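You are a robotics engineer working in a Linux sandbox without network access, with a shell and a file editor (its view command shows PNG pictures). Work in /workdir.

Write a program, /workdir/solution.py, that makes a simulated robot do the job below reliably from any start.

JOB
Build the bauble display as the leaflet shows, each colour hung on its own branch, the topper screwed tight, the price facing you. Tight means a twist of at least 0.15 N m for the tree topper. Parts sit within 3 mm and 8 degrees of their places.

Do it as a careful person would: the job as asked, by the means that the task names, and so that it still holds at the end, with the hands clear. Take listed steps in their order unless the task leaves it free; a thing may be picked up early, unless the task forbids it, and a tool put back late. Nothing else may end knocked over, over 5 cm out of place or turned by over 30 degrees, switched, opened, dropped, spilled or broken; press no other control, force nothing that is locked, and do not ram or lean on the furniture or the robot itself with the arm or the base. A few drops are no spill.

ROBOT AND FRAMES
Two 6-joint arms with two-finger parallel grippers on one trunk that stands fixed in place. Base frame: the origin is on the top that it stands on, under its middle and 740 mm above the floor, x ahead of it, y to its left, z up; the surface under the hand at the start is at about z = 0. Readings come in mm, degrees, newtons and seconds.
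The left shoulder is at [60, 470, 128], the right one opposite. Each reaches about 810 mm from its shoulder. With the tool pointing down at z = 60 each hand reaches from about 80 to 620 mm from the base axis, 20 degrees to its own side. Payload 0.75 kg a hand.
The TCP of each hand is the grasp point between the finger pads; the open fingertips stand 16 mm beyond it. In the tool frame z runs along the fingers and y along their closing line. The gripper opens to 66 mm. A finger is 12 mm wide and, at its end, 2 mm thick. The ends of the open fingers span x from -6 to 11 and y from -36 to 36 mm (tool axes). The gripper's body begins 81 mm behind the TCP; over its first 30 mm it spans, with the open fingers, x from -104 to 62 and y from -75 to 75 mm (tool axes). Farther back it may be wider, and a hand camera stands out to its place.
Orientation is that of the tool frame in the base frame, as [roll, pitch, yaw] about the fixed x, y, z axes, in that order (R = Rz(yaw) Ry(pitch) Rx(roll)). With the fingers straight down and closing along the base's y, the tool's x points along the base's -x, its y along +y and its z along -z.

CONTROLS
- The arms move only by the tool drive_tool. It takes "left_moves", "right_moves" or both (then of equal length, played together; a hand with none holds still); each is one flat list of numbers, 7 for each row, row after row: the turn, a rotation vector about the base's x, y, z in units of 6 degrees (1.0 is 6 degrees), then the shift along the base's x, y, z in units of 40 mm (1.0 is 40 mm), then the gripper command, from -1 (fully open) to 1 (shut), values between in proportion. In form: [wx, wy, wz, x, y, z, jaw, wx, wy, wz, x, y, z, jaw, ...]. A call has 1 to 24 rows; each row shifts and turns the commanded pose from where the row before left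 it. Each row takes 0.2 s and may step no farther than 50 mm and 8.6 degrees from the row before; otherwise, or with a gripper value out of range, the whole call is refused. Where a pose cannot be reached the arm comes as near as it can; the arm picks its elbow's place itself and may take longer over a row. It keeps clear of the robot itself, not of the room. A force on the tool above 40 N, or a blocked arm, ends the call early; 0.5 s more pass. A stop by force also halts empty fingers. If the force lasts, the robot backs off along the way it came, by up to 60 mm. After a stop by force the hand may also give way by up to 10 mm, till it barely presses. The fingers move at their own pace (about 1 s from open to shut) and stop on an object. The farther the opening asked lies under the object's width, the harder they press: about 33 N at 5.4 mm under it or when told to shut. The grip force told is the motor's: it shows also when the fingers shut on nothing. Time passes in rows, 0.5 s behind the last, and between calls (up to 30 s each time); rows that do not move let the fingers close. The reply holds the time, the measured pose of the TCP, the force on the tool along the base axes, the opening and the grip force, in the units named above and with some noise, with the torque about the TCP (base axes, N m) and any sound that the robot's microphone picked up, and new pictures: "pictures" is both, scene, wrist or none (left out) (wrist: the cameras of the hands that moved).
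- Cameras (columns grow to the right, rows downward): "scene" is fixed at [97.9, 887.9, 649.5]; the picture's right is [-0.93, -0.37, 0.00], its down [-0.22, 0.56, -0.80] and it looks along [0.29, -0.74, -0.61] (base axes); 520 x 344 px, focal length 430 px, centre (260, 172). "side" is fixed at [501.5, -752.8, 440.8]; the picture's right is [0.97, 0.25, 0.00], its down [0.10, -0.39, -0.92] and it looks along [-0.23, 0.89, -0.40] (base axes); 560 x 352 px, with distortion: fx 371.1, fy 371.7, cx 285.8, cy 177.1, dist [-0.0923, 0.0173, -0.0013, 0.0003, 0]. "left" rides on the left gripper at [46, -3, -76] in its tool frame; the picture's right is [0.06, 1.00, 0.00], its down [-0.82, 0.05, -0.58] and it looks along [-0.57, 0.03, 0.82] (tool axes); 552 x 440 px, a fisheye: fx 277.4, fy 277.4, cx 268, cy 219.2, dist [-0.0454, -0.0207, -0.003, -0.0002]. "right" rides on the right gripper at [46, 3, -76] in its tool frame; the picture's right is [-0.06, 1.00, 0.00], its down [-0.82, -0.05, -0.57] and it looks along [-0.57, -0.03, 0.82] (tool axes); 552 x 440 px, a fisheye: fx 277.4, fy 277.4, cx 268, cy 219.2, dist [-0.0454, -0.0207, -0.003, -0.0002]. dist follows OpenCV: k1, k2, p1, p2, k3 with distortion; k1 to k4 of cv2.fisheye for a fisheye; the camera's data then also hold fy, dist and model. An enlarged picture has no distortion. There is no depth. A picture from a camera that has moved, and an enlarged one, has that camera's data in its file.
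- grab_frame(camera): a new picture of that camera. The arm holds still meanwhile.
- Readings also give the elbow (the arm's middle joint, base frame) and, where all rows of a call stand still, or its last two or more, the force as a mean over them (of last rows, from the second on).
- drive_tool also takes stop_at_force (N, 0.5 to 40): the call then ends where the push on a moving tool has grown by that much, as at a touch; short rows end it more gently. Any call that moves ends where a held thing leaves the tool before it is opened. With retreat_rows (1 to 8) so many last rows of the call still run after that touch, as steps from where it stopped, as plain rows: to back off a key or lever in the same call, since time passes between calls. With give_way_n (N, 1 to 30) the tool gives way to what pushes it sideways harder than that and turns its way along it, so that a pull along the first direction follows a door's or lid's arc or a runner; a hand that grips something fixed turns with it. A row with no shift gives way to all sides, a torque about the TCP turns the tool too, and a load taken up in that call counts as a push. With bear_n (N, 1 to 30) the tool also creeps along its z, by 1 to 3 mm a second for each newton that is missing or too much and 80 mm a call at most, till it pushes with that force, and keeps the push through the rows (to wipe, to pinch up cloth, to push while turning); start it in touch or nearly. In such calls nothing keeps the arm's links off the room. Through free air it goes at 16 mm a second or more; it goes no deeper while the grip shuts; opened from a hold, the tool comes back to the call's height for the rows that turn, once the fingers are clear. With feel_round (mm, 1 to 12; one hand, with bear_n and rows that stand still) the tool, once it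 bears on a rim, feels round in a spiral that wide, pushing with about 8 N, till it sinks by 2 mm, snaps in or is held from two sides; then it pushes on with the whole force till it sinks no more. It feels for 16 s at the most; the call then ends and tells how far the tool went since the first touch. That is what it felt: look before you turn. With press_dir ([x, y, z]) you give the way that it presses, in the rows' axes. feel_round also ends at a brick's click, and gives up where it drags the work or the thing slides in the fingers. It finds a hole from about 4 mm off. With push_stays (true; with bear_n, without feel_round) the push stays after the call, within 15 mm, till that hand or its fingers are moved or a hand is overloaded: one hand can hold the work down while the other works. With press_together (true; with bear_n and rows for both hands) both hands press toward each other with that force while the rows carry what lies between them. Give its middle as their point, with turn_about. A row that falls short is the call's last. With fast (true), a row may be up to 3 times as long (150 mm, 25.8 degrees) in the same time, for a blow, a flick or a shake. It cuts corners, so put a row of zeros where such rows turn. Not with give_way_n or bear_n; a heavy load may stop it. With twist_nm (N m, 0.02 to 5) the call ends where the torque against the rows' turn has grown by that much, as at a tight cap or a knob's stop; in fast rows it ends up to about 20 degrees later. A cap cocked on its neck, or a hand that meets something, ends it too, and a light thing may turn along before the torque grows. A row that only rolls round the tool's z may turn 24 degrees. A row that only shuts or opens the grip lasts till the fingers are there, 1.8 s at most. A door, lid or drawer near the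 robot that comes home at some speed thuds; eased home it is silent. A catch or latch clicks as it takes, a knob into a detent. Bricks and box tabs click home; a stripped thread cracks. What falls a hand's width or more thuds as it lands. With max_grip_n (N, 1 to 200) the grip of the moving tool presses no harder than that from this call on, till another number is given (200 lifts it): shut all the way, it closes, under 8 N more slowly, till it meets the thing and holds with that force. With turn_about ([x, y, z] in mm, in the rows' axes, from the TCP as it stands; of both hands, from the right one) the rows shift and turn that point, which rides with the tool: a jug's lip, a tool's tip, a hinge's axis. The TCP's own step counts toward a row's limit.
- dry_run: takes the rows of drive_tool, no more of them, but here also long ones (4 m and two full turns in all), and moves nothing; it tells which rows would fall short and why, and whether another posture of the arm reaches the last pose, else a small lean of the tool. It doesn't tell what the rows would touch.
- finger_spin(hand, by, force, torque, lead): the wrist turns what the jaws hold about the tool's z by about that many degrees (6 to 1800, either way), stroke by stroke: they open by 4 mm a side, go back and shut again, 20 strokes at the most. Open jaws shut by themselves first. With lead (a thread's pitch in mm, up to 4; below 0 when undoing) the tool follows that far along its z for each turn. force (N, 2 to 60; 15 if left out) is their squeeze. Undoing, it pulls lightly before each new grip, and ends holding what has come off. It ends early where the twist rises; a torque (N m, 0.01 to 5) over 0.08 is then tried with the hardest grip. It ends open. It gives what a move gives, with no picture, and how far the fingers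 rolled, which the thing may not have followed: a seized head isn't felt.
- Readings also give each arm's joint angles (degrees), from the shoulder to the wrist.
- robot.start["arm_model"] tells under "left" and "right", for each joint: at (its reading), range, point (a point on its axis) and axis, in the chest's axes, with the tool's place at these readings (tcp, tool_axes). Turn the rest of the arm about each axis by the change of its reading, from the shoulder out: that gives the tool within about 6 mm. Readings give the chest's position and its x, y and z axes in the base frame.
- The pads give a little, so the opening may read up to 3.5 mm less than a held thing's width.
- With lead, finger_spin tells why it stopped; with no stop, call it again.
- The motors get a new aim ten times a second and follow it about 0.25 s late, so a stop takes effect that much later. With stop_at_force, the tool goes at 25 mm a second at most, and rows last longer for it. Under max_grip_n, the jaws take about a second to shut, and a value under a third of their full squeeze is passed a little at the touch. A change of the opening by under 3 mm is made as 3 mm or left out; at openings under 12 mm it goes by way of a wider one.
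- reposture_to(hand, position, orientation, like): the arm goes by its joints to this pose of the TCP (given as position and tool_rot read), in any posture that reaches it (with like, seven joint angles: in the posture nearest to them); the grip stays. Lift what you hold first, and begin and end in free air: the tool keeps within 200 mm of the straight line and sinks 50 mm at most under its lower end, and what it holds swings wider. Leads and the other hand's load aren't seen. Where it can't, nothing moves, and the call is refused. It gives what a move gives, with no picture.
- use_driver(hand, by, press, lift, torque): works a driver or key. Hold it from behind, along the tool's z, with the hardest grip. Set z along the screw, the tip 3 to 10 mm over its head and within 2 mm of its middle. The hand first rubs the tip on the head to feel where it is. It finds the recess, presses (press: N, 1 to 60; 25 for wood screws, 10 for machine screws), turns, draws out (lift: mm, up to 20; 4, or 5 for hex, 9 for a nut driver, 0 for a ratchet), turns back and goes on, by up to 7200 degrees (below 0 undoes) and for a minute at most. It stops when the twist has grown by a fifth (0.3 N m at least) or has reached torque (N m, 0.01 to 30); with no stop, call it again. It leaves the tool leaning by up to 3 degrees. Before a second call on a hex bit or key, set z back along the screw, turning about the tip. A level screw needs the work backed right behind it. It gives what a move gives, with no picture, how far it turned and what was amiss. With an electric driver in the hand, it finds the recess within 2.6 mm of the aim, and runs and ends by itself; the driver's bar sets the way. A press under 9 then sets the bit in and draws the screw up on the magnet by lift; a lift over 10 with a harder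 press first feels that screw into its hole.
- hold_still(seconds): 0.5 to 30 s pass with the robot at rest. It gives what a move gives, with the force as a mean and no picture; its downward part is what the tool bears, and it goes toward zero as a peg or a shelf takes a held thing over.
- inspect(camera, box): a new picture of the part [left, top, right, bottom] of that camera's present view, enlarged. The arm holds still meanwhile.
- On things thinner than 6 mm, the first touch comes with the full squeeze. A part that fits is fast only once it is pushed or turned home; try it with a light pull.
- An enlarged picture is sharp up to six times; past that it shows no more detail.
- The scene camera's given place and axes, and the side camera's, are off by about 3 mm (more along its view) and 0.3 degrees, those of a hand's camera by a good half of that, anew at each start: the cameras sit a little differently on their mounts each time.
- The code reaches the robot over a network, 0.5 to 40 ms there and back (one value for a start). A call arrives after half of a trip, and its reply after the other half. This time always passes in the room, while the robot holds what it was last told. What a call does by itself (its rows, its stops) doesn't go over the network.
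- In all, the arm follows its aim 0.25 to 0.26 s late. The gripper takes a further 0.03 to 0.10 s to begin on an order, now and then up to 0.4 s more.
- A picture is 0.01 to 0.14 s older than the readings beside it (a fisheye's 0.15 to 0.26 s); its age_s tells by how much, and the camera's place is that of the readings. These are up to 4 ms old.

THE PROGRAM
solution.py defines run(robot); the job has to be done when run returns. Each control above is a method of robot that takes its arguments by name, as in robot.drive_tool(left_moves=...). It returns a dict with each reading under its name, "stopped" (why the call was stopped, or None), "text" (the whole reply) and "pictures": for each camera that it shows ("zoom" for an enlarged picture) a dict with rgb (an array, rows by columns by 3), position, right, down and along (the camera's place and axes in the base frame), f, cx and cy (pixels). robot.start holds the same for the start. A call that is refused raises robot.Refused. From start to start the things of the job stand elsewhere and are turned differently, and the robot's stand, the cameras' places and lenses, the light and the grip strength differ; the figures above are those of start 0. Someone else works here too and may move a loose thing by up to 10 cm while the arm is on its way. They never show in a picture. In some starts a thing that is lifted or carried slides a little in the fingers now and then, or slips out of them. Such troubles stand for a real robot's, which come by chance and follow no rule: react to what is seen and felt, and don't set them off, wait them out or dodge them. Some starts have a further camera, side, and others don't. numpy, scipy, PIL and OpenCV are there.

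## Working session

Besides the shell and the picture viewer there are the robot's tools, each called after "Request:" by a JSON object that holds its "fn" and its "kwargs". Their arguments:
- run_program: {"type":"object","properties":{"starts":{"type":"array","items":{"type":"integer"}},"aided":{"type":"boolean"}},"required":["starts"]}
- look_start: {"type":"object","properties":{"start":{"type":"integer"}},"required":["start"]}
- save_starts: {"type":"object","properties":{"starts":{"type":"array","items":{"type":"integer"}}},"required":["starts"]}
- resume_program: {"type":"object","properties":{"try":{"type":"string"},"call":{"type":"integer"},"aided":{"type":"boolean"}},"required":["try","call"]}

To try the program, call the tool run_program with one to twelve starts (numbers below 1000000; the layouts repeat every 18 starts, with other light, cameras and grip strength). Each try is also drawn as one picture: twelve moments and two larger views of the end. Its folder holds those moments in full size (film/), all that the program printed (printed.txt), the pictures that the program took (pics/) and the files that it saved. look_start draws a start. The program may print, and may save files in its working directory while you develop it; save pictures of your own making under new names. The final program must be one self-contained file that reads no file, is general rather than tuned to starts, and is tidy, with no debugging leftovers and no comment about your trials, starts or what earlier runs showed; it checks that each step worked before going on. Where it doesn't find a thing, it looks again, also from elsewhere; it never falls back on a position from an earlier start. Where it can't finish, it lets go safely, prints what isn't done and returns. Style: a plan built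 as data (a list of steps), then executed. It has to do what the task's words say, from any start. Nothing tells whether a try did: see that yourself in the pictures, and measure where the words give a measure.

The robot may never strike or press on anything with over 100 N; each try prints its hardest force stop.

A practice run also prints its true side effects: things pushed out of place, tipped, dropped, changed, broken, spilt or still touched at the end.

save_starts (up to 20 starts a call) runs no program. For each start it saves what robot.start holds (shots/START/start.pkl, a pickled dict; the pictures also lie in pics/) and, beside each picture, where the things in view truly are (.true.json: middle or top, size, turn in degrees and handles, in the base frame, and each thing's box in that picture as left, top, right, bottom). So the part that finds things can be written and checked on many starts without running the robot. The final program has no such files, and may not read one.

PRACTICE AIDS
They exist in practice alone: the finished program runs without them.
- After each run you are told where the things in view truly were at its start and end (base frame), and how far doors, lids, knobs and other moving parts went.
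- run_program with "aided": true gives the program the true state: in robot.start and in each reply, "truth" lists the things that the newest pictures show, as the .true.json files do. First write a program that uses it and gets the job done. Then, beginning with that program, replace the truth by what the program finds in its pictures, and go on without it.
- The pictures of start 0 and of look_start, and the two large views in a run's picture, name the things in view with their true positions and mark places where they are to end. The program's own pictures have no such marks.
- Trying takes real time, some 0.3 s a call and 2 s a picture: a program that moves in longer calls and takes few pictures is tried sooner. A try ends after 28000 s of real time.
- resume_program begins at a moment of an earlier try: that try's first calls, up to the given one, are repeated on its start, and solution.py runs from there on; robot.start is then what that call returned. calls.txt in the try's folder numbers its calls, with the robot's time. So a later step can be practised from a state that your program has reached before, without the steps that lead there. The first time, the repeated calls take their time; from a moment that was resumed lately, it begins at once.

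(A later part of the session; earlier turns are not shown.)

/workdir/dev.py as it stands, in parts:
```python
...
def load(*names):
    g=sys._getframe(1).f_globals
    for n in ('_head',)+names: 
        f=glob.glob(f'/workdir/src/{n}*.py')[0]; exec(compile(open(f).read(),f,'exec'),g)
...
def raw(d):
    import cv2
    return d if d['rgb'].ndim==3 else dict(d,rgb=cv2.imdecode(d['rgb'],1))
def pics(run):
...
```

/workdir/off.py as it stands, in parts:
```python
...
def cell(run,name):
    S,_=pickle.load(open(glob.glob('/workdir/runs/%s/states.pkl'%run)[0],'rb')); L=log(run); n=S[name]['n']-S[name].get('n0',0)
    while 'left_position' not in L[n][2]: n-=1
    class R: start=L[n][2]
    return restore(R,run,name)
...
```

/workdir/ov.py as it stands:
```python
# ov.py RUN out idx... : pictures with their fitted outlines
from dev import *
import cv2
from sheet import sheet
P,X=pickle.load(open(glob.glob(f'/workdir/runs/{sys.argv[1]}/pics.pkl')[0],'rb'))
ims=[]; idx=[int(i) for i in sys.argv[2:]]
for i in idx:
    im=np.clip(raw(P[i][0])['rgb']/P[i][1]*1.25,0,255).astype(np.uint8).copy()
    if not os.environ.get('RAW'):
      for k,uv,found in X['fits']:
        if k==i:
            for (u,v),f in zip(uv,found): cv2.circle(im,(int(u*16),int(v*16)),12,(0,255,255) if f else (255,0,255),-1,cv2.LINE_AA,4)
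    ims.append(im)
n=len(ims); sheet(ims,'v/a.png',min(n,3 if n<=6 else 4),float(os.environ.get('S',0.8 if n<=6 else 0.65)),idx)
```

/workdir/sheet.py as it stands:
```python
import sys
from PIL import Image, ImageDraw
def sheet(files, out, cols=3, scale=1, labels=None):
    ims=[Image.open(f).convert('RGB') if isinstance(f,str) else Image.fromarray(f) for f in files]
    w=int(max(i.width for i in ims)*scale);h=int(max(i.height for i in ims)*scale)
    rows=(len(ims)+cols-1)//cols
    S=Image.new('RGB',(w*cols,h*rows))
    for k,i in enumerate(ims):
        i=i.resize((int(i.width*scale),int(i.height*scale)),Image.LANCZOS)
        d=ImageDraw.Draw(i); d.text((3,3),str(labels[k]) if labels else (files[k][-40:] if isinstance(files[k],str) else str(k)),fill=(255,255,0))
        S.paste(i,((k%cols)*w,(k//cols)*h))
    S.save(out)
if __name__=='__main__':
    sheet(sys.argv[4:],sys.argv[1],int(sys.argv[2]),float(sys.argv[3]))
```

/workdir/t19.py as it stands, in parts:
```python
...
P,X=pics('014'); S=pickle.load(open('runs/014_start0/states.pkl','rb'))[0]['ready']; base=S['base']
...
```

Request:
{"fn": "run_program", "kwargs": {"starts": [103,218,327,439,551,674]}}

```text
start 103: the program ran to its end; ended at 160 s after 111 calls; force stops 0; side effects: none; picture: runs/034_start103/film.png
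truly, at the start (base frame, mm): marble base middle [406.0, 141.0, 141.0], turned -72.0 degrees; long sleeve middle [428.0, 24.0, 38.0], turned -89.0 degrees; longest branch middle [305.0, -213.0, 7.0], turned 5.0 degrees; hooked bauble middle [309.0, 472.0, 47.0], turned -93.0 degrees; hooked bauble middle [365.0, 409.0, 47.0], turned -93.0 degrees; hooked bauble middle [362.0, 349.0, 47.0], turned -93.0 degrees; hooked bauble middle [489.0, 461.0, 47.0], turned -93.0 degrees; short sleeve middle [176.0, 220.0, 18.0], turned -85.0 degrees; long branch middle [381.0, -150.0, 7.0], turned 3.0 degrees; hooked bauble middle [302.0, 353.0, 47.0], turned -93.0 degrees; hooked bauble middle [429.0, 465.0, 47.0], turned -93.0 degrees; short sleeve middle [286.0, 179.0, 18.0], turned -94.0 degrees; short branch middle [343.0, -99.0, 7.0], turned -1.0 degrees; hooked bauble middle [369.0, 469.0, 47.0], turned -93.0 degrees; hooked bauble middle [422.0, 345.0, 47.0], turned -93.0 degrees; short sleeve middle [344.0, 280.0, 18.0], turned -126.0 degrees
truly, at the end (base frame, mm): marble base middle [406.0, 141.0, 141.0], turned -72.0 degrees; long sleeve middle [428.0, 24.0, 38.0], turned -89.0 degrees; longest branch middle [305.0, -213.0, 7.0], turned 5.0 degrees; hooked bauble middle [309.0, 472.0, 47.0], turned -93.0 degrees; hooked bauble middle [366.0, 409.0, 47.0], turned -93.0 degrees; hooked bauble middle [362.0, 349.0, 47.0], turned -93.0 degrees; hooked bauble middle [489.0, 461.0, 47.0], turned -93.0 degrees; short sleeve middle [176.0, 220.0, 18.0], turned -85.0 degrees; long branch middle [381.0, -150.0, 7.0], turned 3.0 degrees; hooked bauble middle [302.0, 352.0, 47.0], turned -93.0 degrees; hooked bauble middle [429.0, 465.0, 47.0], turned -93.0 degrees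; short sleeve middle [286.0, 179.0, 18.0], turned -94.0 degrees; short branch middle [343.0, -99.0, 7.0], turned -1.0 degrees; hooked bauble middle [369.0, 469.0, 47.0], turned -93.0 degrees; hooked bauble middle [422.0, 345.0, 47.0], turned -93.0 degrees; short sleeve middle [344.0, 280.0, 18.0], turned -126.0 degrees
stand the price tag in the base, facing the robot: a place is out of the left hand's reach
stand the price tag in the base, facing the robot: a place is out of the left hand's reach
stand the price tag in the base, facing the robot: a place is out of the left hand's reach
stand the price tag in the base, facing the robot: a place is out of the left hand's reach
stand the price tag in the base, facing the robot: a place is out of the left hand's reach
Stopped: it has gone wrong too often
Not done: stand the price tag in the base, facing the robot

start 218: the program ran to its end; ended at 2416 s after 1791 calls; force stops 0; side effects: none; picture: runs/034_start218/film.png
truly, at the start (base frame, mm): marble base middle [393.0, 161.0, 141.0], turned -107.0 degrees; long sleeve middle [467.0, -25.0, 38.0], turned -104.0 degrees; longest branch middle [420.0, -227.0, 7.0], turned 10.0 degrees; hooked bauble middle [292.0, 482.0, 47.0], turned -88.0 degrees; hooked bauble middle [354.0, 424.0, 47.0], turned -88.0 degrees; hooked bauble middle [357.0, 364.0, 47.0], turned -88.0 degrees; hooked bauble middle [472.0, 489.0, 47.0], turned -88.0 degrees; short sleeve middle [185.0, 187.0, 18.0], turned -74.0 degrees; long branch middle [341.0, -160.0, 7.0], turned 0.0 degrees; hooked bauble middle [297.0, 362.0, 47.0], turned -88.0 degrees; hooked bauble middle [412.0, 486.0, 47.0], turned -88.0 degrees; short sleeve middle [261.0, 171.0,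 18.0], turned -120.0 degrees; short branch middle [440.0, -108.0, 7.0], turned -2.0 degrees; hooked bauble middle [352.0, 484.0, 47.0], turned -88.0 degrees; hooked bauble middle [416.0, 367.0, 47.0], turned -88.0 degrees; short sleeve middle [267.0, 274.0, 18.0], turned -111.0 degrees
truly, at the end (base frame, mm): marble base middle [382.0, 155.0, 141.0], turned -91.0 degrees; long sleeve middle [382.0, 155.0, 68.0], turned -165.0 degrees; longest branch middle [382.0, 155.0, 112.0], turned 93.0 degrees; hooked bauble middle [379.0, 220.0, 78.0], turned 2.0 degrees; hooked bauble middle [385.0, 90.0, 78.0], turned 3.0 degrees; hooked bauble middle [376.0, 275.0, 78.0], turned 0.0 degrees; hooked bauble middle [387.0, 33.0, 78.0], turned 12.0 degrees; short sleeve middle [382.0, 155.0, 187.0], turned -104.0 degrees; long branch middle [382.0, 155.0, 162.0], turned 179.0 degrees; hooked bauble middle [284.0, 157.0, 128.0], turned -92.0 degrees; hooked bauble middle [479.0, 152.0, 128.0], turned -91.0 degrees; short sleeve middle [382.0, 155.0, 237.0], turned 147.0 degrees; short branch middle [382.0, 155.0, 212.0], turned 88.0 degrees; hooked bauble middle [379.0, 81.0, 178.0], turned 8.0 degrees; hooked bauble middle [417.0, 363.0, 47.0], turned -91.0 degrees; short sleeve middle [382.0, 155.0, 137.0], turned -153.0 degrees
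hang a gold bauble on the long branch, 98 mm from the post: the long branch is not where it was
hang a blue bauble on the short branch, 74 mm from the post: the left hand does not get hold of the blue bauble
hang a blue bauble on the short branch, 74 mm from the post: the left hand does not get hold of the blue bauble
hang a blue bauble on the short branch, 74 mm from the post: the left hand does not get hold of the blue bauble
hang a blue bauble on the short branch, 74 mm from the post: the left hand does not get hold of the blue bauble
hang a blue bauble on the short branch, 74 mm from the post: the left hand does not get hold of the blue bauble
Stopped: it has gone wrong too often
Not done: hang a blue bauble on the short branch, 74 mm from the post

start 327: the program ran to its end; ended at 4655 s after 3102 calls; force stops 0; side effects: none; picture: runs/034_start327/film.png
truly, at the start (base frame, mm): marble base middle [390.0, 156.0, 141.0], turned -105.0 degrees; long sleeve middle [487.0, 25.0, 38.0], turned -75.0 degrees; longest branch middle [263.0, -239.0, 7.0], turned 15.0 degrees; hooked bauble middle [291.0, 451.0, 47.0], turned -91.0 degrees; hooked bauble middle [349.0, 390.0, 47.0], turned -91.0 degrees; hooked bauble middle [348.0, 330.0, 47.0], turned -91.0 degrees; hooked bauble middle [470.0, 447.0, 47.0], turned -91.0 degrees; short sleeve middle [237.0, 267.0, 18.0], turned -97.0 degrees; long branch middle [361.0, -159.0, 7.0], turned -1.0 degrees; hooked bauble middle [288.0, 331.0, 47.0], turned -91.0 degrees; hooked bauble middle [410.0, 448.0, 47.0], turned -91.0 degrees; short sleeve middle [206.0, 174.0, 18.0], turned -73.0 degrees; short branch middle [315.0, -104.0, 7.0], turned -3.0 degrees; hooked bauble middle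 [351.0, 450.0, 47.0], turned -91.0 degrees; hooked bauble middle [408.0, 328.0, 47.0], turned -91.0 degrees; short sleeve middle [275.0, 208.0, 18.0], turned -81.0 degrees
truly, at the end (base frame, mm): marble base middle [390.0, 156.0, 141.0], turned -105.0 degrees; long sleeve middle [487.0, 25.0, 38.0], turned -75.0 degrees; longest branch middle [263.0, -239.0, 7.0], turned 15.0 degrees; hooked bauble middle [289.0, 451.0, 47.0], turned -91.0 degrees; hooked bauble middle [348.0, 390.0, 47.0], turned -91.0 degrees; hooked bauble middle [347.0, 330.0, 47.0], turned -91.0 degrees; hooked bauble middle [469.0, 447.0, 47.0], turned -91.0 degrees; short sleeve middle [237.0, 267.0, 18.0], turned -97.0 degrees; long branch middle [361.0, -159.0, 7.0], turned -1.0 degrees; hooked bauble middle [287.0, 331.0, 47.0], turned -91.0 degrees; hooked bauble middle [409.0, 449.0, 47.0], turned -91.0 degrees; short sleeve middle [206.0, 174.0, 18.0], turned -73.0 degrees; short branch middle [315.0, -104.0, 7.0], turned -3.0 degrees; hooked bauble middle [349.0, 450.0, 47.0], turned -91.0 degrees; hooked bauble middle [407.0, 329.0, 47.0], turned -91.0 degrees; short sleeve middle [275.0, 208.0, 18.0], turned -81.0 degrees
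stand the price tag in the base, facing the robot: the price tag does not stand well in its slot
slide on the long sleeve: the left hand does not get hold of the long sleeve
slide on the long sleeve: the left hand does not get hold of the long sleeve
slide on the long sleeve: the left hand does not get hold of the long sleeve
slide on the long sleeve: the left hand does not get hold of the long sleeve
slide on the long sleeve: not found: long sleeve
Stopped: it has gone wrong too often
Not done: slide on the long sleeve

start 439: the program ran to its end; ended at 1993 s after 1389 calls; force stops 0; side effects: none; picture: runs/034_start439/film.png
truly, at the start (base frame, mm): marble base middle [366.0, 107.0, 141.0], turned -83.0 degrees; long sleeve middle [471.0, 45.0, 38.0], turned -118.0 degrees; longest branch middle [288.0, -220.0, 7.0], turned 3.0 degrees; hooked bauble middle [267.0, 468.0, 47.0], turned -91.0 degrees; hooked bauble middle [326.0, 407.0, 47.0], turned -91.0 degrees; hooked bauble middle [326.0, 347.0, 47.0], turned -91.0 degrees; hooked bauble middle [447.0, 465.0, 47.0], turned -91.0 degrees; short sleeve middle [371.0, 212.0, 18.0], turned -80.0 degrees; long branch middle [345.0, -169.0, 7.0], turned 2.0 degrees; hooked bauble middle [266.0, 348.0, 47.0], turned -91.0 degrees; hooked bauble middle [387.0, 466.0, 47.0], turned -91.0 degrees; short sleeve middle [246.0, 165.0, 18.0], turned -61.0 degrees; short branch middle [341.0, -111.0, 7.0], turned 3.0 degrees; hooked bauble middle [327.0, 467.0, 47.0], turned -91.0 degrees; hooked bauble middle [386.0, 346.0, 47.0], turned -91.0 degrees; short sleeve middle [193.0, 140.0, 18.0], turned -120.0 degrees
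truly, at the end (base frame, mm): marble base middle [367.0, 107.0, 141.0], turned -86.0 degrees; long sleeve middle [368.0, 107.0, 68.0], turned -38.0 degrees; longest branch middle [367.0, 107.0, 112.0], turned 95.0 degrees; hooked bauble middle [361.0, 171.0, 78.0], turned -7.0 degrees; hooked bauble middle [373.0, 44.0, 78.0], turned 6.0 degrees; hooked bauble middle [356.0, 229.0, 78.0], turned 5.0 degrees; hooked bauble middle [379.0, -11.0, 78.0], turned 7.0 degrees; short sleeve middle [366.0, 107.0, 237.0], turned 30.0 degrees; long branch middle [368.0, 107.0, 162.0], turned -176.0 degrees; hooked bauble middle [271.0, 101.0, 128.0], turned -86.0 degrees; hooked bauble middle [463.0, 114.0, 128.0], turned -89.0 degrees; short sleeve middle [368.0, 107.0, 187.0], turned 146.0 degrees; short branch middle [367.0, 107.0, 212.0], turned 91.0 degrees; hooked bauble middle [366.0, 182.0, 178.0], turned -8.0 degrees; hooked bauble middle [368.0, 34.0, 178.0], turned 12.0 degrees; short sleeve middle [367.0, 107.0, 137.0], turned 178.0 degrees
hang a blue bauble on the short branch, 74 mm from the post: the short branch is not where it was
hang a blue bauble on the short branch, 74 mm from the post: the short branch is not where it was
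hang a blue bauble on the short branch, 74 mm from the post: the blue bauble's hook does not get over the rod
hang a blue bauble on the short branch, 74 mm from the post: the blue bauble's hook does not get over the rod

start 551: the program ran to its end; ended at 359 s after 243 calls; force stops 0; side effects: none; picture: runs/034_start551/film.png
truly, at the start (base frame, mm): marble base middle [350.0, 154.0, 141.0], turned -104.0 degrees; long sleeve middle [442.0, 31.0, 38.0], turned -97.0 degrees; longest branch middle [278.0, -204.0, 7.0], turned 2.0 degrees; hooked bauble middle [231.0, 492.0, 47.0], turned -91.0 degrees; hooked bauble middle [290.0, 431.0, 47.0], turned -91.0 degrees; hooked bauble middle [288.0, 371.0, 47.0], turned -91.0 degrees; hooked bauble middle [411.0, 488.0, 47.0], turned -91.0 degrees; short sleeve middle [202.0, 145.0, 18.0], turned -81.0 degrees; long branch middle [348.0, -158.0, 7.0], turned 0.0 degrees; hooked bauble middle [228.0, 372.0, 47.0], turned -91.0 degrees; hooked bauble middle [351.0, 489.0, 47.0], turned -91.0 degrees; short sleeve middle [210.0, 93.0, 18.0], turned -115.0 degrees; short branch middle [364.0, -92.0, 7.0], turned -1.0 degrees; hooked bauble middle [291.0, 491.0, 47.0], turned -91.0 degrees; hooked bauble middle [348.0, 369.0, 47.0], turned -91.0 degrees; short sleeve middle [232.0, 272.0, 18.0], turned -126.0 degrees
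truly, at the end (base frame, mm): marble base middle [352.0, 154.0, 141.0], turned -106.0 degrees; long sleeve middle [170.0, -137.0, 38.0], turned 127.0 degrees; longest branch middle [278.0, -204.0, 7.0], turned 2.0 degrees; hooked bauble middle [231.0, 492.0, 47.0], turned -91.0 degrees; hooked bauble middle [290.0, 431.0, 47.0], turned -91.0 degrees; hooked bauble middle [288.0, 371.0, 47.0], turned -91.0 degrees; hooked bauble middle [411.0, 488.0, 47.0], turned -91.0 degrees; short sleeve middle [202.0, 145.0, 18.0], turned -81.0 degrees; long branch middle [348.0, -158.0, 7.0], turned 0.0 degrees; hooked bauble middle [228.0, 372.0, 47.0], turned -91.0 degrees; hooked bauble middle [351.0, 489.0, 47.0], turned -91.0 degrees; short sleeve middle [210.0, 93.0, 18.0], turned -115.0 degrees; short branch middle [364.0, -92.0, 7.0], turned -1.0 degrees; hooked bauble middle [291.0, 491.0, 47.0], turned -91.0 degrees; hooked bauble middle [348.0, 369.0, 47.0], turned -91.0 degrees; short sleeve middle [232.0, 272.0, 18.0], turned -126.0 degrees
slide on the long sleeve: the long sleeve sticks on the post
slide on the long sleeve: the long sleeve does not sit well in the left hand
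slide on the long sleeve: the base is nowhere to be seen
slide on the long sleeve: the base is nowhere to be seen
slide on the long sleeve: the base is nowhere to be seen
Stopped: it has gone wrong too often
Not done: slide on the long sleeve

start 674: the program ran to its end; ended at 1140 s after 751 calls; force stops 0; side effects: none; picture: runs/034_start674/film.png
truly, at the start (base frame, mm): marble base middle [395.0, 146.0, 141.0], turned -78.0 degrees; long sleeve middle [407.0, 14.0, 38.0], turned -68.0 degrees; longest branch middle [397.0, -251.0, 7.0], turned 1.0 degrees; hooked bauble middle [215.0, 469.0, 47.0], turned -93.0 degrees; hooked bauble middle [272.0, 406.0, 47.0], turned -93.0 degrees; hooked bauble middle [269.0, 346.0, 47.0], turned -93.0 degrees; hooked bauble middle [395.0, 460.0, 47.0], turned -93.0 degrees; short sleeve middle [200.0, 204.0, 18.0], turned -116.0 degrees; long branch middle [427.0, -186.0, 7.0], turned 12.0 degrees; hooked bauble middle [209.0, 349.0, 47.0], turned -93.0 degrees; hooked bauble middle [335.0, 463.0, 47.0], turned -93.0 degrees; short sleeve middle [222.0, 252.0, 18.0], turned -74.0 degrees; short branch middle [381.0, -108.0, 7.0], turned 1.0 degrees; hooked bauble middle [275.0, 466.0, 47.0], turned -93.0 degrees; hooked bauble middle [329.0, 343.0, 47.0], turned -93.0 degrees; short sleeve middle [359.0, 263.0, 18.0], turned -60.0 degrees
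truly, at the end (base frame, mm): marble base middle [395.0, 145.0, 141.0], turned -78.0 degrees; long sleeve middle [395.0, 146.0, 68.0], turned -125.0 degrees; longest branch middle [395.0, 145.0, 112.0], turned 102.0 degrees; hooked bauble middle [215.0, 469.0, 47.0], turned -93.0 degrees; hooked bauble middle [272.0, 406.0, 47.0], turned -93.0 degrees; hooked bauble middle [269.0, 346.0, 47.0], turned -93.0 degrees; hooked bauble middle [395.0, 460.0, 47.0], turned -93.0 degrees; short sleeve middle [229.0, 130.0, 18.0], turned -118.0 degrees; long branch middle [395.0, 145.0, 162.0], turned -168.0 degrees; hooked bauble middle [209.0, 349.0, 47.0], turned -93.0 degrees; hooked bauble middle [335.0, 463.0, 47.0], turned -93.0 degrees; short sleeve middle [395.0, 145.0, 137.0], turned -90.0 degrees; short branch middle [395.0, 145.0, 212.0], turned 105.0 degrees; hooked bauble middle [275.0, 466.0, 47.0], turned -93.0 degrees; hooked bauble middle [329.0, 343.0, 47.0], turned -93.0 degrees; short sleeve middle [395.0, 145.0, 187.0], turned -133.0 degrees
slide on the second short sleeve: the left hand does not get hold of the short sleeve
slide on the third short sleeve: the left hand does not get hold of the short sleeve
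slide on the third short sleeve: the left hand does not get hold of the short sleeve
slide on the third short sleeve: the left hand does not get hold of the short sleeve
slide on the third short sleeve: the left hand does not get hold of the short sleeve
slide on the third short sleeve: the left hand does not get hold of the short sleeve
Stopped: it has gone wrong too often
Not done: slide on the third short sleeve
```

```bash
cd /workdir; ls runs | tail -6; ls runs/034_start327; cat runs/034_start103/notes.txt | cut -c1-130 | head -30; echo; cat runs/034_start327/notes.txt | cut -c1-130 | head -64
```

```text
034_start103
034_start218
034_start327
034_start439
034_start551
034_start674
calls.txt
film
film.png
log.pkl
notes.txt
pics
pics.pkl
printed.txt
solution.py
states.pkl
3 base in sup 0.12/107 [209.6 147.2] -140.7
4 base in sup 0.80/130 [398.6 137.6] -160.5
10 view base pic5 sup 0.96/291 [6.7 7.1 -3.4 -0.0 0.7 -0.8]
13 view base pic6 sup 0.89/361 [-1.5 -1.6 2.5 0.0 0.1 0.0]
16 view base pic7 sup 0.88/376 [-0.6 -0.0 -0.8 0.0 0.2 0.0]
19 view base pic8 sup 0.89/368 [0.1 0.3 0.2 0.1 -0.0 -0.2]
22 view base pic9 sup 0.96/474 [0.4 0.2 0.4 0.0 -0.0 -0.0]
47 view base pic17 sup 0.97/287 [7.0 11.3 4.4 0.4 -1.7 2.0]
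50 view base pic18 sup 0.96/308 [2.5 -0.3 4.0 0.2 -0.2 -0.1]
53 view base pic19 sup 0.92/346 [-3.6 3.8 -1.6 -0.5 0.6 0.8]
56 view base pic20 sup 0.95/355 [0.7 -0.7 -0.8 -0.0 0.3 0.5]
66 == mark ready
70 match price tag pic24 sup 0.66/178 [-1.4 0.1 2.2 -0.1 -0.0 -0.0]
73 match price tag pic25 sup 0.56/182 [-0.1 -0.4 0.4 0.0 0.0 0.0]
78 take price tag [0.1 -0.9 -0.6] 2.8
81 match price tag pic26 sup 0.73/92 [0.2 0.2 1.4 2.1 0.3 0.4]
81 TROUBLE a place is out of the left hand's reach
82 base in sup 0.17/104 [216.9 138.3] -105.2
83 base in sup 0.79/131 [399.0 138.0] -73.0
87 view base pic29 sup 0.66/236 [0.1 -0.1 0.4 0.0 0.0 0.1]
87 TROUBLE a place is out of the left hand's reach
88 base in sup 0.15/105 [212.3 141.1] -115.8
89 base in sup 0.79/131 [398.3 137.4] -73.0
92 view base pic32 sup 0.73/226 [0.1 0.2 0.0 -0.0 -0.0 0.0]
92 TROUBLE a place is out of the left hand's reach
93 base in sup 0.15/105 [212.3 141.0] -115.9
94 base in sup 0.79/131 [398.3 137.4] -72.3
97 view base pic35 sup 0.72/214 [-0.5 -0.4 0.1 -0.0 -0.0 -0.0]
97 TROUBLE a place is out of the left hand's reach
98 base in sup 0.15/105 [212.1 141.2] -116.2

3 base in sup 0.71/117 [388.2 153.4] -104.9
9 view base pic4 sup 0.94/294 [-7.1 10.0 -9.8 3.0 0.1 -5.5]
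12 view base pic5 sup 0.86/361 [-5.6 -0.7 6.8 -1.3 0.8 -0.7]
15 view base pic6 sup 0.96/355 [0.9 -0.0 1.2 -0.3 0.1 0.0]
18 view base pic7 sup 0.90/360 [1.3 0.2 -0.2 0.1 -0.5 -0.1]
21 view base pic8 sup 0.87/446 [0.4 -0.6 0.1 -0.0 -0.3 0.1]
48 view base pic16 sup 0.94/304 [-28.5 13.5 2.9 3.8 6.2 -2.1]
51 view base pic17 sup 0.94/279 [1.8 -0.4 -1.0 0.4 -0.8 -0.0]
54 view base pic18 sup 0.90/365 [-2.6 0.8 1.7 -0.3 0.6 0.9]
57 view base pic19 sup 0.97/347 [0.3 0.8 -0.7 0.5 -0.3 0.2]
96 == mark ready
101 match price tag pic32 sup 0.84/182 [-1.6 0.1 1.6 0.0 -0.1 0.2]
104 match price tag pic33 sup 0.98/193 [0.2 -0.2 -0.3 -0.0 -0.1 -0.0]
109 take price tag [0.3 -0.7 0.9] 2.9
112 match price tag pic34 sup 0.83/169 [0.0 0.4 0.1 0.2 0.1 -0.0]
118 match price tag pic35 sup 0.84/153 [-0.1 -0.5 -0.1 -0.4 0.2 0.1]
121 match price tag pic36 sup 0.85/150 [0.0 -0.0 -0.0 -0.0 0.1 0.1]
121 post pic35,36 sup 0.76/158,0.93/190 [0.2 0.8 -0.5 -0.0 0.1 0.2]
125   tab [4.0 1.2 -2.5 7.0 7.0] [4.6 0.4 -2.0] [6.7 7.3 0.6]
126   tab [4.0 -2.5 -3.5 7.0 7.0] [4.1 -0.3 -1.1] [7.4 6.9 0.7]
127   tab [4.0 -0.3 -5.1 7.0 3.0] [3.5 -0.2 -2.1] [3.3 6.7 0.2]
128   tab [-2.5 -0.2 -2.6 7.0 1.0] [-0.9 -0.4 -2.1] [1.0 7.3 0.1]
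129   tab [-1.9 -0.4 -5.6 6.0 0.0] [-0.9 -0.2 -5.4] [-0.1 6.2 0.1]
130   tab [-1.4 -0.2 -8.9 2.0 0.0] [-1.1 -0.4 -7.4] [-0.0 2.1 -0.0]
131   tab [-1.1 -0.4 -11.0 0.0 0.0] [-1.7 0.1 -8.1] [0.1 -0.1 0.1]
138 match price tag pic37 sup 0.48/155 [-0.4 0.1 0.6 0.8 6.1 -0.7]
138 tag [-0.4 0.1 0.6 0.8 6.1 -0.7]
138 TROUBLE the price tag does not stand well in its slot
140 base in sup 0.83/117 [388.2 153.1] -105.1
144 view base pic39 sup 0.95/283 [0.2 0.3 0.4 0.0 -0.0 0.0]
148 match price tag pic40 sup 1.00/110 [0.1 -0.0 0.0 -0.2 0.5 0.1]
148 MISS [0.1 -0.0 0.0 -0.2 0.5 0.1]
148 == mark s1
155 match long sleeve pic41 sup 0.38/230 [-0.5 -0.6 -0.4 0.2 0.1 -0.9]
248 FOUND long sleeve [209.1 172.1 37.5] 0.0
253 match long sleeve pic69 sup 0.36/252 [-0.8 -0.2 -0.4 0.2 0.1 0.6]
345 FOUND long sleeve [209.4 172.4 37.5] 0.0
350 match long sleeve pic97 sup 0.36/250 [-0.8 -0.5 -0.5 0.2 0.1 1.3]
442 FOUND long sleeve [208.9 172.5 37.4] 0.0
447 match long sleeve pic125 sup 0.36/250 [-0.4 -0.6 -0.3 0.2 0.1 0.7]
540 FOUND long sleeve [209.2 172.4 37.4] 0.0
545 match long sleeve pic153 sup 0.36/250 [-0.8 -0.2 -0.3 0.2 0.1 1.2]
638 FOUND long sleeve [209.3 172.1 37.5] 0.0
643 match long sleeve pic181 sup 0.36/250 [-0.9 -0.1 -0.2 0.2 0.1 -0.5]
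735 FOUND long sleeve [209.0 172.4 37.6] 0.1
735 TROUBLE the left hand does not get hold of the long sleeve
737 base in sup 0.83/117 [388.3 153.2] -105.4
740 view base pic210 sup 0.95/295 [0.2 -0.2 0.1 -0.0 -0.1 -0.0]
745 match long sleeve pic211 sup 0.37/252 [-0.7 -0.3 -0.6 0.3 0.1 -1.2]
837 FOUND long sleeve [209.1 172.6 37.5] 0.0
842 match long sleeve pic239 sup 0.36/250 [-0.6 -0.5 -0.5 0.2 0.1 -0.3]
934 FOUND long sleeve [208.9 172.2 37.6] 0.0
939 match long sleeve pic267 sup 0.38/232 [-0.6 -0.2 -0.5 0.2 0.1 1.2]
1031 FOUND long sleeve [209.1 172.3 37.5] 0.0
1036 match long sleeve pic295 sup 0.36/252 [-0.6 -0.3 -0.2 0.2 0.1 0.3]
1128 FOUND long sleeve [209.1 172.3 37.5] 0.1
1133 match long sleeve pic323 sup 0.36/254 [-0.6 -0.5 -0.2 0.2 0.1 1.1]
1225 FOUND long sleeve [209.0 172.2 37.6] 0.0
1230 match long sleeve pic351 sup 0.35/252 [-0.6 -0.4 -0.6 0.2 0.1 1.0]
1323 FOUND long sleeve [208.9 172.4 37.5] 0.0
1323 TROUBLE the left hand does not get hold of the long sleeve
1325 base in sup 0.83/117 [388.2 153.2] -105.0
1328 view base pic380 sup 0.95/302 [-0.2 0.5 0.2 0.0 -0.1 0.0]
1332 match long sleeve pic381 sup 0.36/252 [-0.6 -0.5 -0.5 0.2 0.1 1.0]
```

```bash
cd /workdir && S=0.62 python ov.py 034_start327 9 10 11 12 13 14 15 20 21 22 37 41
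```

```text
(no output)
```

View /workdir/v/a.png

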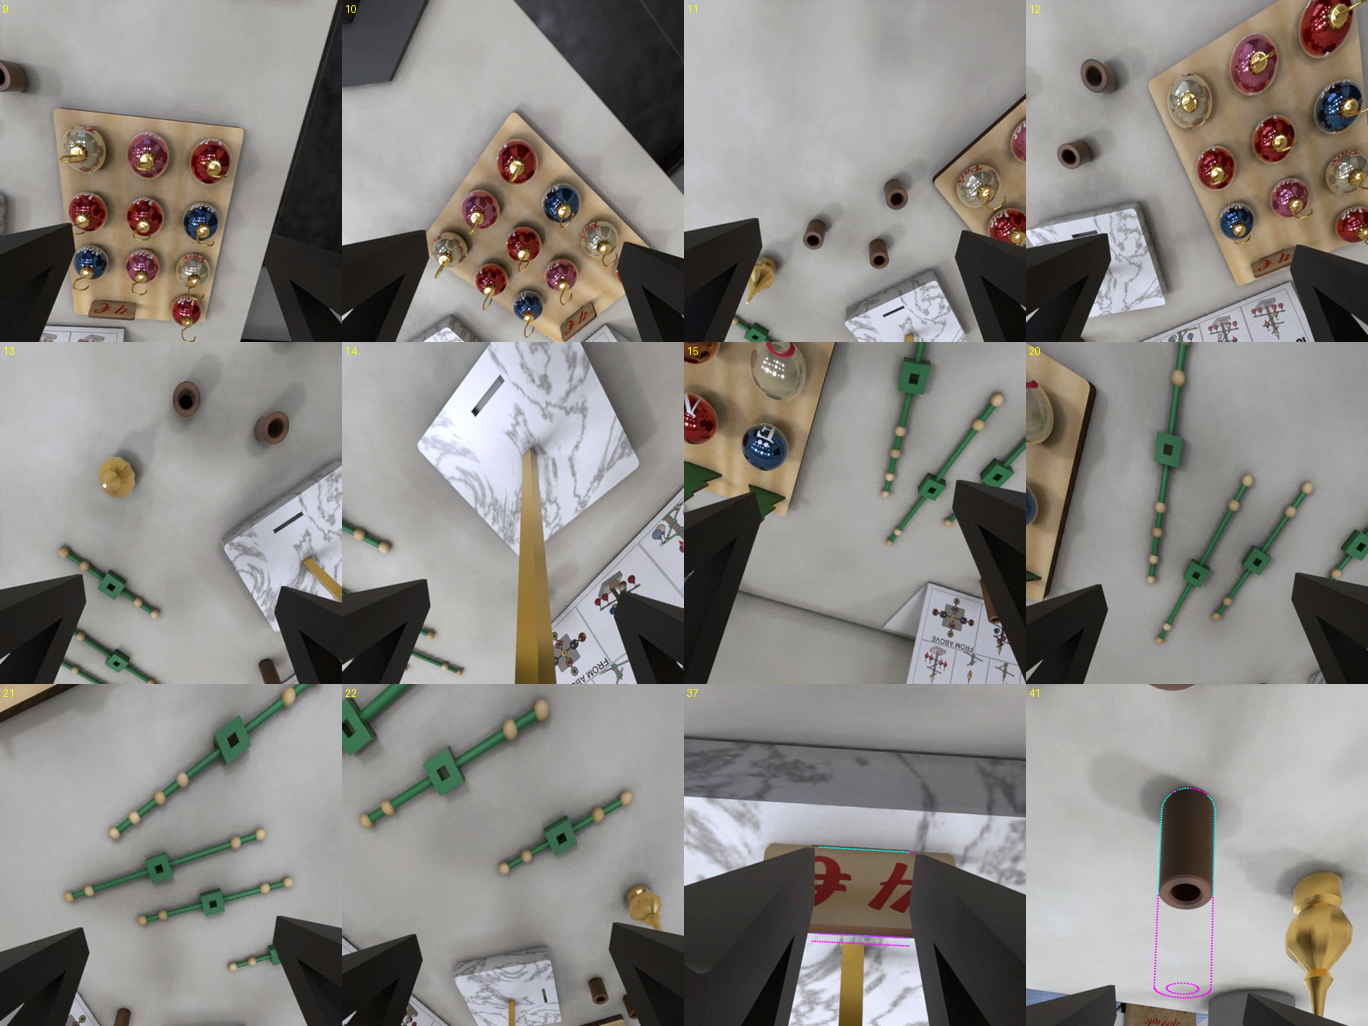

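```bash
cd /workdir && awk '/mark s1$/{f=1} f' runs/034_start551/notes.txt | cut -c1-140 | head -34; echo; grep -n -B8 -m1 TROUBLE runs/034_start674/notes.txt | cut -c1-130; grep -E "take short|FOUND|mark" runs/034_start674/notes.txt | cut -c1-100 | head -30
```

```text
108 == mark s1
112 match long sleeve pic29 sup 0.88/254 [1.8 1.7 1.5 0.0 -0.0 -0.3]
115 match long sleeve pic30 sup 0.86/264 [-0.2 -0.1 0.1 0.0 -0.1 -0.1]
120 take long sleeve [0.0 0.6 -1.0] 21.0
123 match long sleeve pic31 sup 0.96/171 [-0.5 0.3 1.9 0.7 -0.1 -0.1]
128 match long sleeve pic32 sup 0.88/165 [0.1 -0.2 -2.5 -0.5 -0.4 -0.0]
131 match long sleeve pic33 sup 0.88/171 [0.2 0.3 -0.1 -0.8 -0.4 0.0]
131 post pic32,33 sup 0.69/67,0.48/65 [-0.4 -0.9 0.4 0.1 0.1 0.0]
135 stud [-0.5 0.4 1.5] [0.1 0.6 -11.7] [15.4 -7.1 9.3]
136 down -25.0 0 [-0.0 -0.9 -0.4 -0.1 0.2 -0.0] [15.8 -7.9 7.5] None
137 down -62.8 0 [-2.2 0.8 25.5 -3.0 -2.4 0.7] [14.9 -2.2 21.6] None
138 down -62.8 2 [0.0 -0.2 3.3 -0.4 -0.4 0.2] [-7.2 3.3 -0.8] None
139 down -100.7 0 [0.6 0.3 2.0 -0.5 -0.0 0.5] [0.9 1.8 7.1] None
140 down -138.5 0 [-0.1 -0.7 1.7 -0.3 -0.1 0.1] [0.2 1.9 7.3] None
141 down -176.3 0 [0.0 -1.2 0.2 -0.2 -0.0 0.1] [1.1 0.7 6.7] None
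142 down -214.2 0 [0.7 -1.3 3.9 -0.6 -0.1 0.3] [0.5 2.1 10.6] None
143 down -252.0 0 [1.6 -0.8 6.0 -1.3 0.2 0.6] [0.7 3.9 11.3] None
144 down -252.0 2 [1.5 -1.9 5.5 -0.8 0.1 0.8] [9.5 -2.4 -0.1] None
145 down -252.0 -2 [1.5 -1.7 5.4 -0.9 0.1 0.9] [-13.0 7.0 3.3] None
146 down -252.0 4 [1.3 -1.8 4.7 -0.8 0.2 1.0] [11.9 -2.6 0.4] None
147 down -252.0 -4 [1.6 -1.7 4.8 -0.9 0.1 0.8] [-12.2 6.0 3.6] None
147 TROUBLE the long sleeve sticks on the post
165 base in sup 0.95/155 [354.6 152.8] -106.0
169 view base pic35 sup 0.46/287 [1.8 1.2 0.2 0.0 -0.0 -1.4]
172 base in sup 0.17/106 [420.1 -51.5] -74.6
175 view base pic37 sup 0.56/285 [2.1 0.2 -0.0 0.0 0.0 -1.3]
175 TROUBLE the long sleeve does not sit well in the left hand
176 base in sup 0.97/155 [354.4 150.9] -106.1
179 view base pic39 sup 0.47/294 [-0.4 1.0 0.3 0.0 -0.0 -0.0]
182 base in sup 0.20/85 [407.9 -12.2] -91.9
185 view base pic41 sup 0.55/285 [-0.1 -0.0 -0.1 0.0 0.1 -0.0]
188 base in sup 0.22/100 [548.0 114.9] -113.8
191 view base pic43 sup 0.49/272 [-0.0 0.4 0.0 0.0 -0.0 -0.0]
194 base in sup 0.23/86 [478.0 37.0] -136.8

110-327 match short sleeve pic65 sup 0.93/27 [-0.1 0.3 -0.1 -0.0 0.0 0.3]
111-331 FOUND short sleeve [232.5 128.8 17.8] 0.0
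112-336 match short sleeve pic67 sup 1.00/27 [-0.0 -0.2 0.1 -0.1 -0.0 0.7]
113-340 FOUND short sleeve [232.4 128.8 17.7] 0.0
114-345 match short sleeve pic69 sup 0.97/29 [-0.2 -0.1 -0.0 -0.1 -0.0 0.5]
115-349 FOUND short sleeve [232.5 128.8 17.8] 0.0
116-354 match short sleeve pic71 sup 1.00/28 [-0.4 -0.0 -0.1 -0.1 -0.0 0.5]
117-358 FOUND short sleeve [232.2 128.8 17.8] 0.0
118:358 TROUBLE the left hand does not get hold of the short sleeve
65 == mark ready
106 == mark s1
144 == mark s2
203 == mark s3
203 == mark s4
218 take short sleeve [-0.2 -0.9 0.2] 20.5
240 == mark s5
304 == mark s6
313 FOUND short sleeve [232.4 128.8 17.6] 0.0
322 FOUND short sleeve [232.2 128.6 17.7] 0.0
331 FOUND short sleeve [232.5 128.8 17.8] 0.0
340 FOUND short sleeve [232.4 128.8 17.7] 0.0
349 FOUND short sleeve [232.5 128.8 17.8] 0.0
358 FOUND short sleeve [232.2 128.8 17.8] 0.0
377 take short sleeve [-1.0 -0.0 -0.8] 20.1
401 == mark s7
413 take short branch [-0.1 -0.6 -0.3] 23.2
436 take short branch [-0.3 -0.2 -0.1] 23.2
458 == mark s8
470 FOUND short sleeve [232.3 128.6 17.7] 0.0
479 FOUND short sleeve [232.6 128.7 17.7] 0.0
488 FOUND short sleeve [232.3 128.7 17.8] 0.0
497 FOUND short sleeve [232.5 128.5 17.7] 0.0
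506 FOUND short sleeve [232.5 128.7 17.7] 0.0
515 FOUND short sleeve [232.4 128.7 17.7] 0.0
530 FOUND short sleeve [232.3 128.7 17.7] 0.0
539 FOUND short sleeve [232.4 128.7 17.7] 0.0
547 FOUND short sleeve [232.2 128.6 17.7] 0.0
556 FOUND short sleeve [232.2 128.6 17.7] 0.0
564 FOUND short sleeve [232.4 128.7 17.8] 0.0
```

```bash
cd /workdir && cat > ov2.py <<'E'
# ov2.py RUN:idx,idx RUN:idx ...
from dev import *
import cv2
from sheet import sheet
ims=[]; names=[]
for a in sys.argv[1:]:
    run,idx=a.split(':'); P,X=pickle.load(open(f'/workdir/runs/{run}/pics.pkl','rb'))
    for i in map(int,idx.split(',')):
        im=np.clip(raw(P[i][0])['rgb']/P[i][1]*1.25,0,255).astype(np.uint8).copy()
        if not os.environ.get('RAW'):
          for k,uv,found in X['fits']:
            if k==i:
                for (u,v),f in zip(uv,found): cv2.circle(im,(int(u*16),int(v*16)),14,(0,255,255) if f else (255,0,255),-1,cv2.LINE_AA,4)
        ims.append(im); names.append(run.split('start')[1]+':%d'%i)
n=len(ims); sheet(ims,'v/a.png',min(n,3 if n<=6 else 4),float(os.environ.get('S',0.75 if n<=6 else 0.6)),names)
E
awk '/mark s6$/{f=1} f' runs/034_start674/notes.txt | head -4 | cut -c1-120; awk '/mark s4$/{f=1} f' runs/034_start674/notes.txt | head -4 | cut -c1-120; python - <<'E'
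from off import *
c=cell('034_start674','ready')
for t in c.things:
    if 'sleeve' in t.name or 'topper' in t.name: print(t.name,t.place[:3,3])
E
python ov2.py 034_start674:59,60,61,63 034_start551:32,33,35,37
```

```text
304 == mark s6
309 match short sleeve pic61 sup 0.00/240 [0.0 0.0 0.0 0.0 0.0 0.0]
313 FOUND short sleeve [232.4 128.8 17.6] 0.0
318 match short sleeve pic63 sup 1.00/26 [0.1 -0.0 0.1 -0.0 -0.0 0.8]
203 == mark s4
210 match short sleeve pic45 sup 0.86/242 [0.7 -0.1 0.3 -0.1 -0.2 1.8]
213 match short sleeve pic46 sup 0.71/258 [-0.2 0.0 0.1 0.0 0.0 0.9]
218 take short sleeve [-0.2 -0.9 0.2] 20.5
long sleeve [411.   12.4  36.3]
short sleeve [362.6 262.1  17.5]
short sleeve [203.4 202.9  17.6]
short sleeve [225.1 250.9  17.8]
topper [190.8 137.   -0. ]
```

View /workdir/v/a.png

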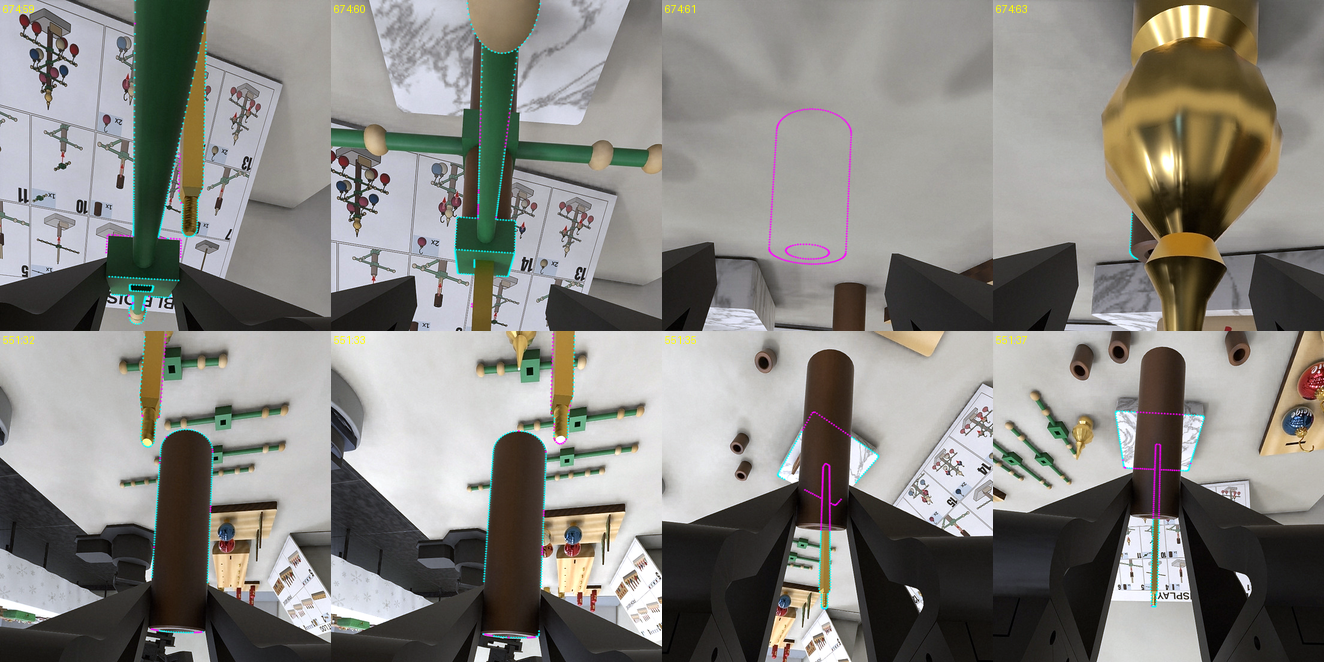

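```bash
cd /workdir && grep -n -B5 -m1 TROUBLE runs/034_start218/notes.txt | cut -c1-110;  awk '/mark s19$/{f=1} f' runs/034_start218/notes.txt | head -14 | cut -c1-110; echo; awk '/mark s12$/{f=1} f' runs/034_start439/notes.txt | grep -E "dry|rod|TROUBLE|mark|CENTRE" | cut -c1-70 | tr '\n' '|'
```

```text
439-1068 match long branch pic183 sup 0.95/87 [0.0 -0.2 0.0 0.0 0.1 -0.1]
440-1068 rod 1.2 [0.8 48.5]
441-1069 hook [-1.7 -0.5 3.8]
442-1071 match gold bauble pic184 sup 0.78/198 [0.2 0.1 0.0 0.9 0.0 0.1]
443-1071 match long branch pic184 sup 0.93/40 [0.1 -0.1 0.1 -0.0 -0.1 -0.0]
444:1071 TROUBLE the long branch is not where it was
1140 == mark s19
1148 match blue bauble pic198 sup 0.41/234 [0.2 3.1 1.4 0.2 -0.3 0.5]
1151 match blue bauble pic199 sup 0.42/236 [-0.4 1.4 1.1 0.2 0.5 -0.3]
1156 take blue bauble [-0.7 0.2 -0.3] 0.0
1159 match blue bauble pic200 sup 0.01/199 [-0.0 0.2 -1.5 -0.2 0.0 0.0]
1159 match blue bauble pic200 sup 0.04/201 [0.2 4.5 -1.1 2.9 -0.1 0.0]
1159 match blue bauble pic200 sup 0.01/199 [-0.0 0.2 -1.5 -0.2 0.0 0.0]
1165 match blue bauble pic201 sup 0.38/230 [-0.2 0.9 0.6 0.1 0.3 -0.7]
1168 match blue bauble pic202 sup 0.43/229 [0.3 -1.8 2.5 0.3 0.2 -2.2]
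1171 match blue bauble pic203 sup 0.44/237 [0.6 -1.1 -0.7 -0.1 0.2 -0.1]
1176 take blue bauble [-0.6 0.1 0.1] 0.0
1179 match blue bauble pic204 sup 0.01/194 [-0.0 0.0 -0.0 0.0 0.0 -0.0]
1179 match blue bauble pic204 sup 0.02/188 [0.3 6.0 -1.4 3.9 -0.3 -0.1]
1179 match blue bauble pic204 sup 0.01/194 [-0.0 0.0 -0.0 0.0 0.0 -0.0]

790 == mark s12|804 dry re 5 70|808 rod 97.5 [23.4 38.9]|812 rod 0.3 [15.2 32.8]|818 rod -0.5 [1.6 48.8]|822 rod -1.6 [5.1 55.1]|823 == mark s13|840 dry re 2 90|847 rod -91.4 [14.5 35.9]|851 rod 1.1 [18.9 41.3]|857 rod 0.1 [0.0 49.1]|861 rod 1.2 [7.0 56.5]|862 == mark s14|880 dry re 8 90|887 rod 33.1 [15.3 35.7]|891 rod -0.7 [14.1 32.8]|898 rod 0.3 [2.8 46.6]|901 rod -0.4 [-0.2 48.0]|905 rod 0.3 [7.9 56.4]|906 == mark s15|923 dry re 9 90|930 rod -33.3 [14.6 39.4]|934 rod 0.0 [16.9 39.6]|941 rod 0.5 [-0.3 47.4]|945 rod 0.6 [4.0 54.7]|946 == mark s16|965 dry go 10 -90|970 rod 32.5 [11.7 36.7]|974 rod 0.6 [17.4 38.9]|980 rod 0.7 [1.0 45.9]|983 rod 0.0 [0.2 47.4]|987 rod -0.3 [5.9 55.0]|988 == mark s17|1004 dry go 10 -90|1007 rod -35.4 [10.6 35.0]|1011 rod 0.8 [14.6 39.7]|1017 rod 0.8 [4.8 48.8]|1020 rod 0.9 [2.4 48.7]|1023 rod 1.6 [2.6 48.3]|1026 rod 2.0 [1.9 47.2]|1029 rod 2.3 [1.6 46.7]|1032 rod 2.3 [1.5 46.6]|1035 rod 1.4 [1.7 47.3]|1039 rod 0.5 [7.4 56.0]|1040 == mark s18|1054 dry bl 7 80|1058 rod 41.3 [19.6 34.3]|1062 rod 1.3 [17.1 35.1]|1069 TROUBLE the short branch is not where it was|1081 dry bl 7 80|1084 rod 33.7 [12.6 37.3]|1088 rod -1.0 [15.9 38.0]|1094 rod 0.0 [-1.2 44.3]|1097 TROUBLE the short branch is not where it was|1109 dry bl 7 80|1112 rod 33.1 [11.2 37.1]|1116 rod -0.3 [15.4 35.9]|1123 rod -1.0 [-0.5 43.2]|1126 rod -1.9 [-1.6 44.1]|1129 rod -2.1 [-2.2 44.8]|1132 rod -2.3 [-2.9 44.6]|1135 rod -2.5 [-2.8 44.6]|1138 rod -2.4 [-2.5 44.7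]|1141 rod -2.2 [-2.0 45.0]|1144 rod -2.2 [-2.3 44.9]|1144 TROUBLE the blue bauble's hook does not get over the rod|1163 dry bl 6 80|1166 rod 33.7 [8.2 38.2]|1170 rod -1.1 [15.0 36.7]|1177 rod 0.7 [2.7 41.6]|1181 rod 0.8 [2.9 41.8]|1185 rod 0.6 [2.7 41.5]|1189 rod 0.6 [2.6 41.5]|1193 rod 0.6 [2.4 41.4]|1197 rod 0.6 [2.1 41.2]|1201 rod 0.5 [2.0 41.1]|1205 rod 0.5 [2.5 41.4]|1205 TROUBLE the blue bauble's hook does not get over the rod|1231 dry bl 6 80|1234 rod 34.5 [16.1 39.2]|1238 rod -1.0 [15.5 36.2]|1245 rod -2.2 [-3.0 44.6]|1248 rod -2.5 [-3.2 45.0]|1251 rod -2.4 [-3.1 44.9]|1254 rod -1.7 [-2.3 45.7]|1257 rod -1.4 [-2.3 45.9]|1260 rod -1.4 [-2.2 46.0]|1264 rod -2.9 [4.9 53.6]|1264 CENTRE -2.9|1274 rod 1.3 [0.3 53.9]|1275 == mark s19|1290 dry bl 4 100|1297 rod -34.2 [15.1 37.8]|1301 rod 0.7 [18.4 43.4]|1307 rod 0.0 [1.1 47.8]|1311 rod 0.7 [0.8 54.3]|1312 == mark s20|1329 dry pi 10 90|1332 rod 34.2 [8.1 31.3]|1336 rod -1.3 [13.4 39.2]|1342 rod -0.2 [-0.7 45.6]|1345 rod -0.3 [0.2 46.7]|1349 rod -0.5 [2.3 55.2]|1350 == mark s21|1364 dry pi 10 90|1370 rod -33.1 [15.0 38.8]|1374 rod 0.1 [15.6 35.9]|1381 rod 0.2 [1.1 49.0]|1385 rod 0.4 [3.5 55.7]|1386 == mark s22|
```

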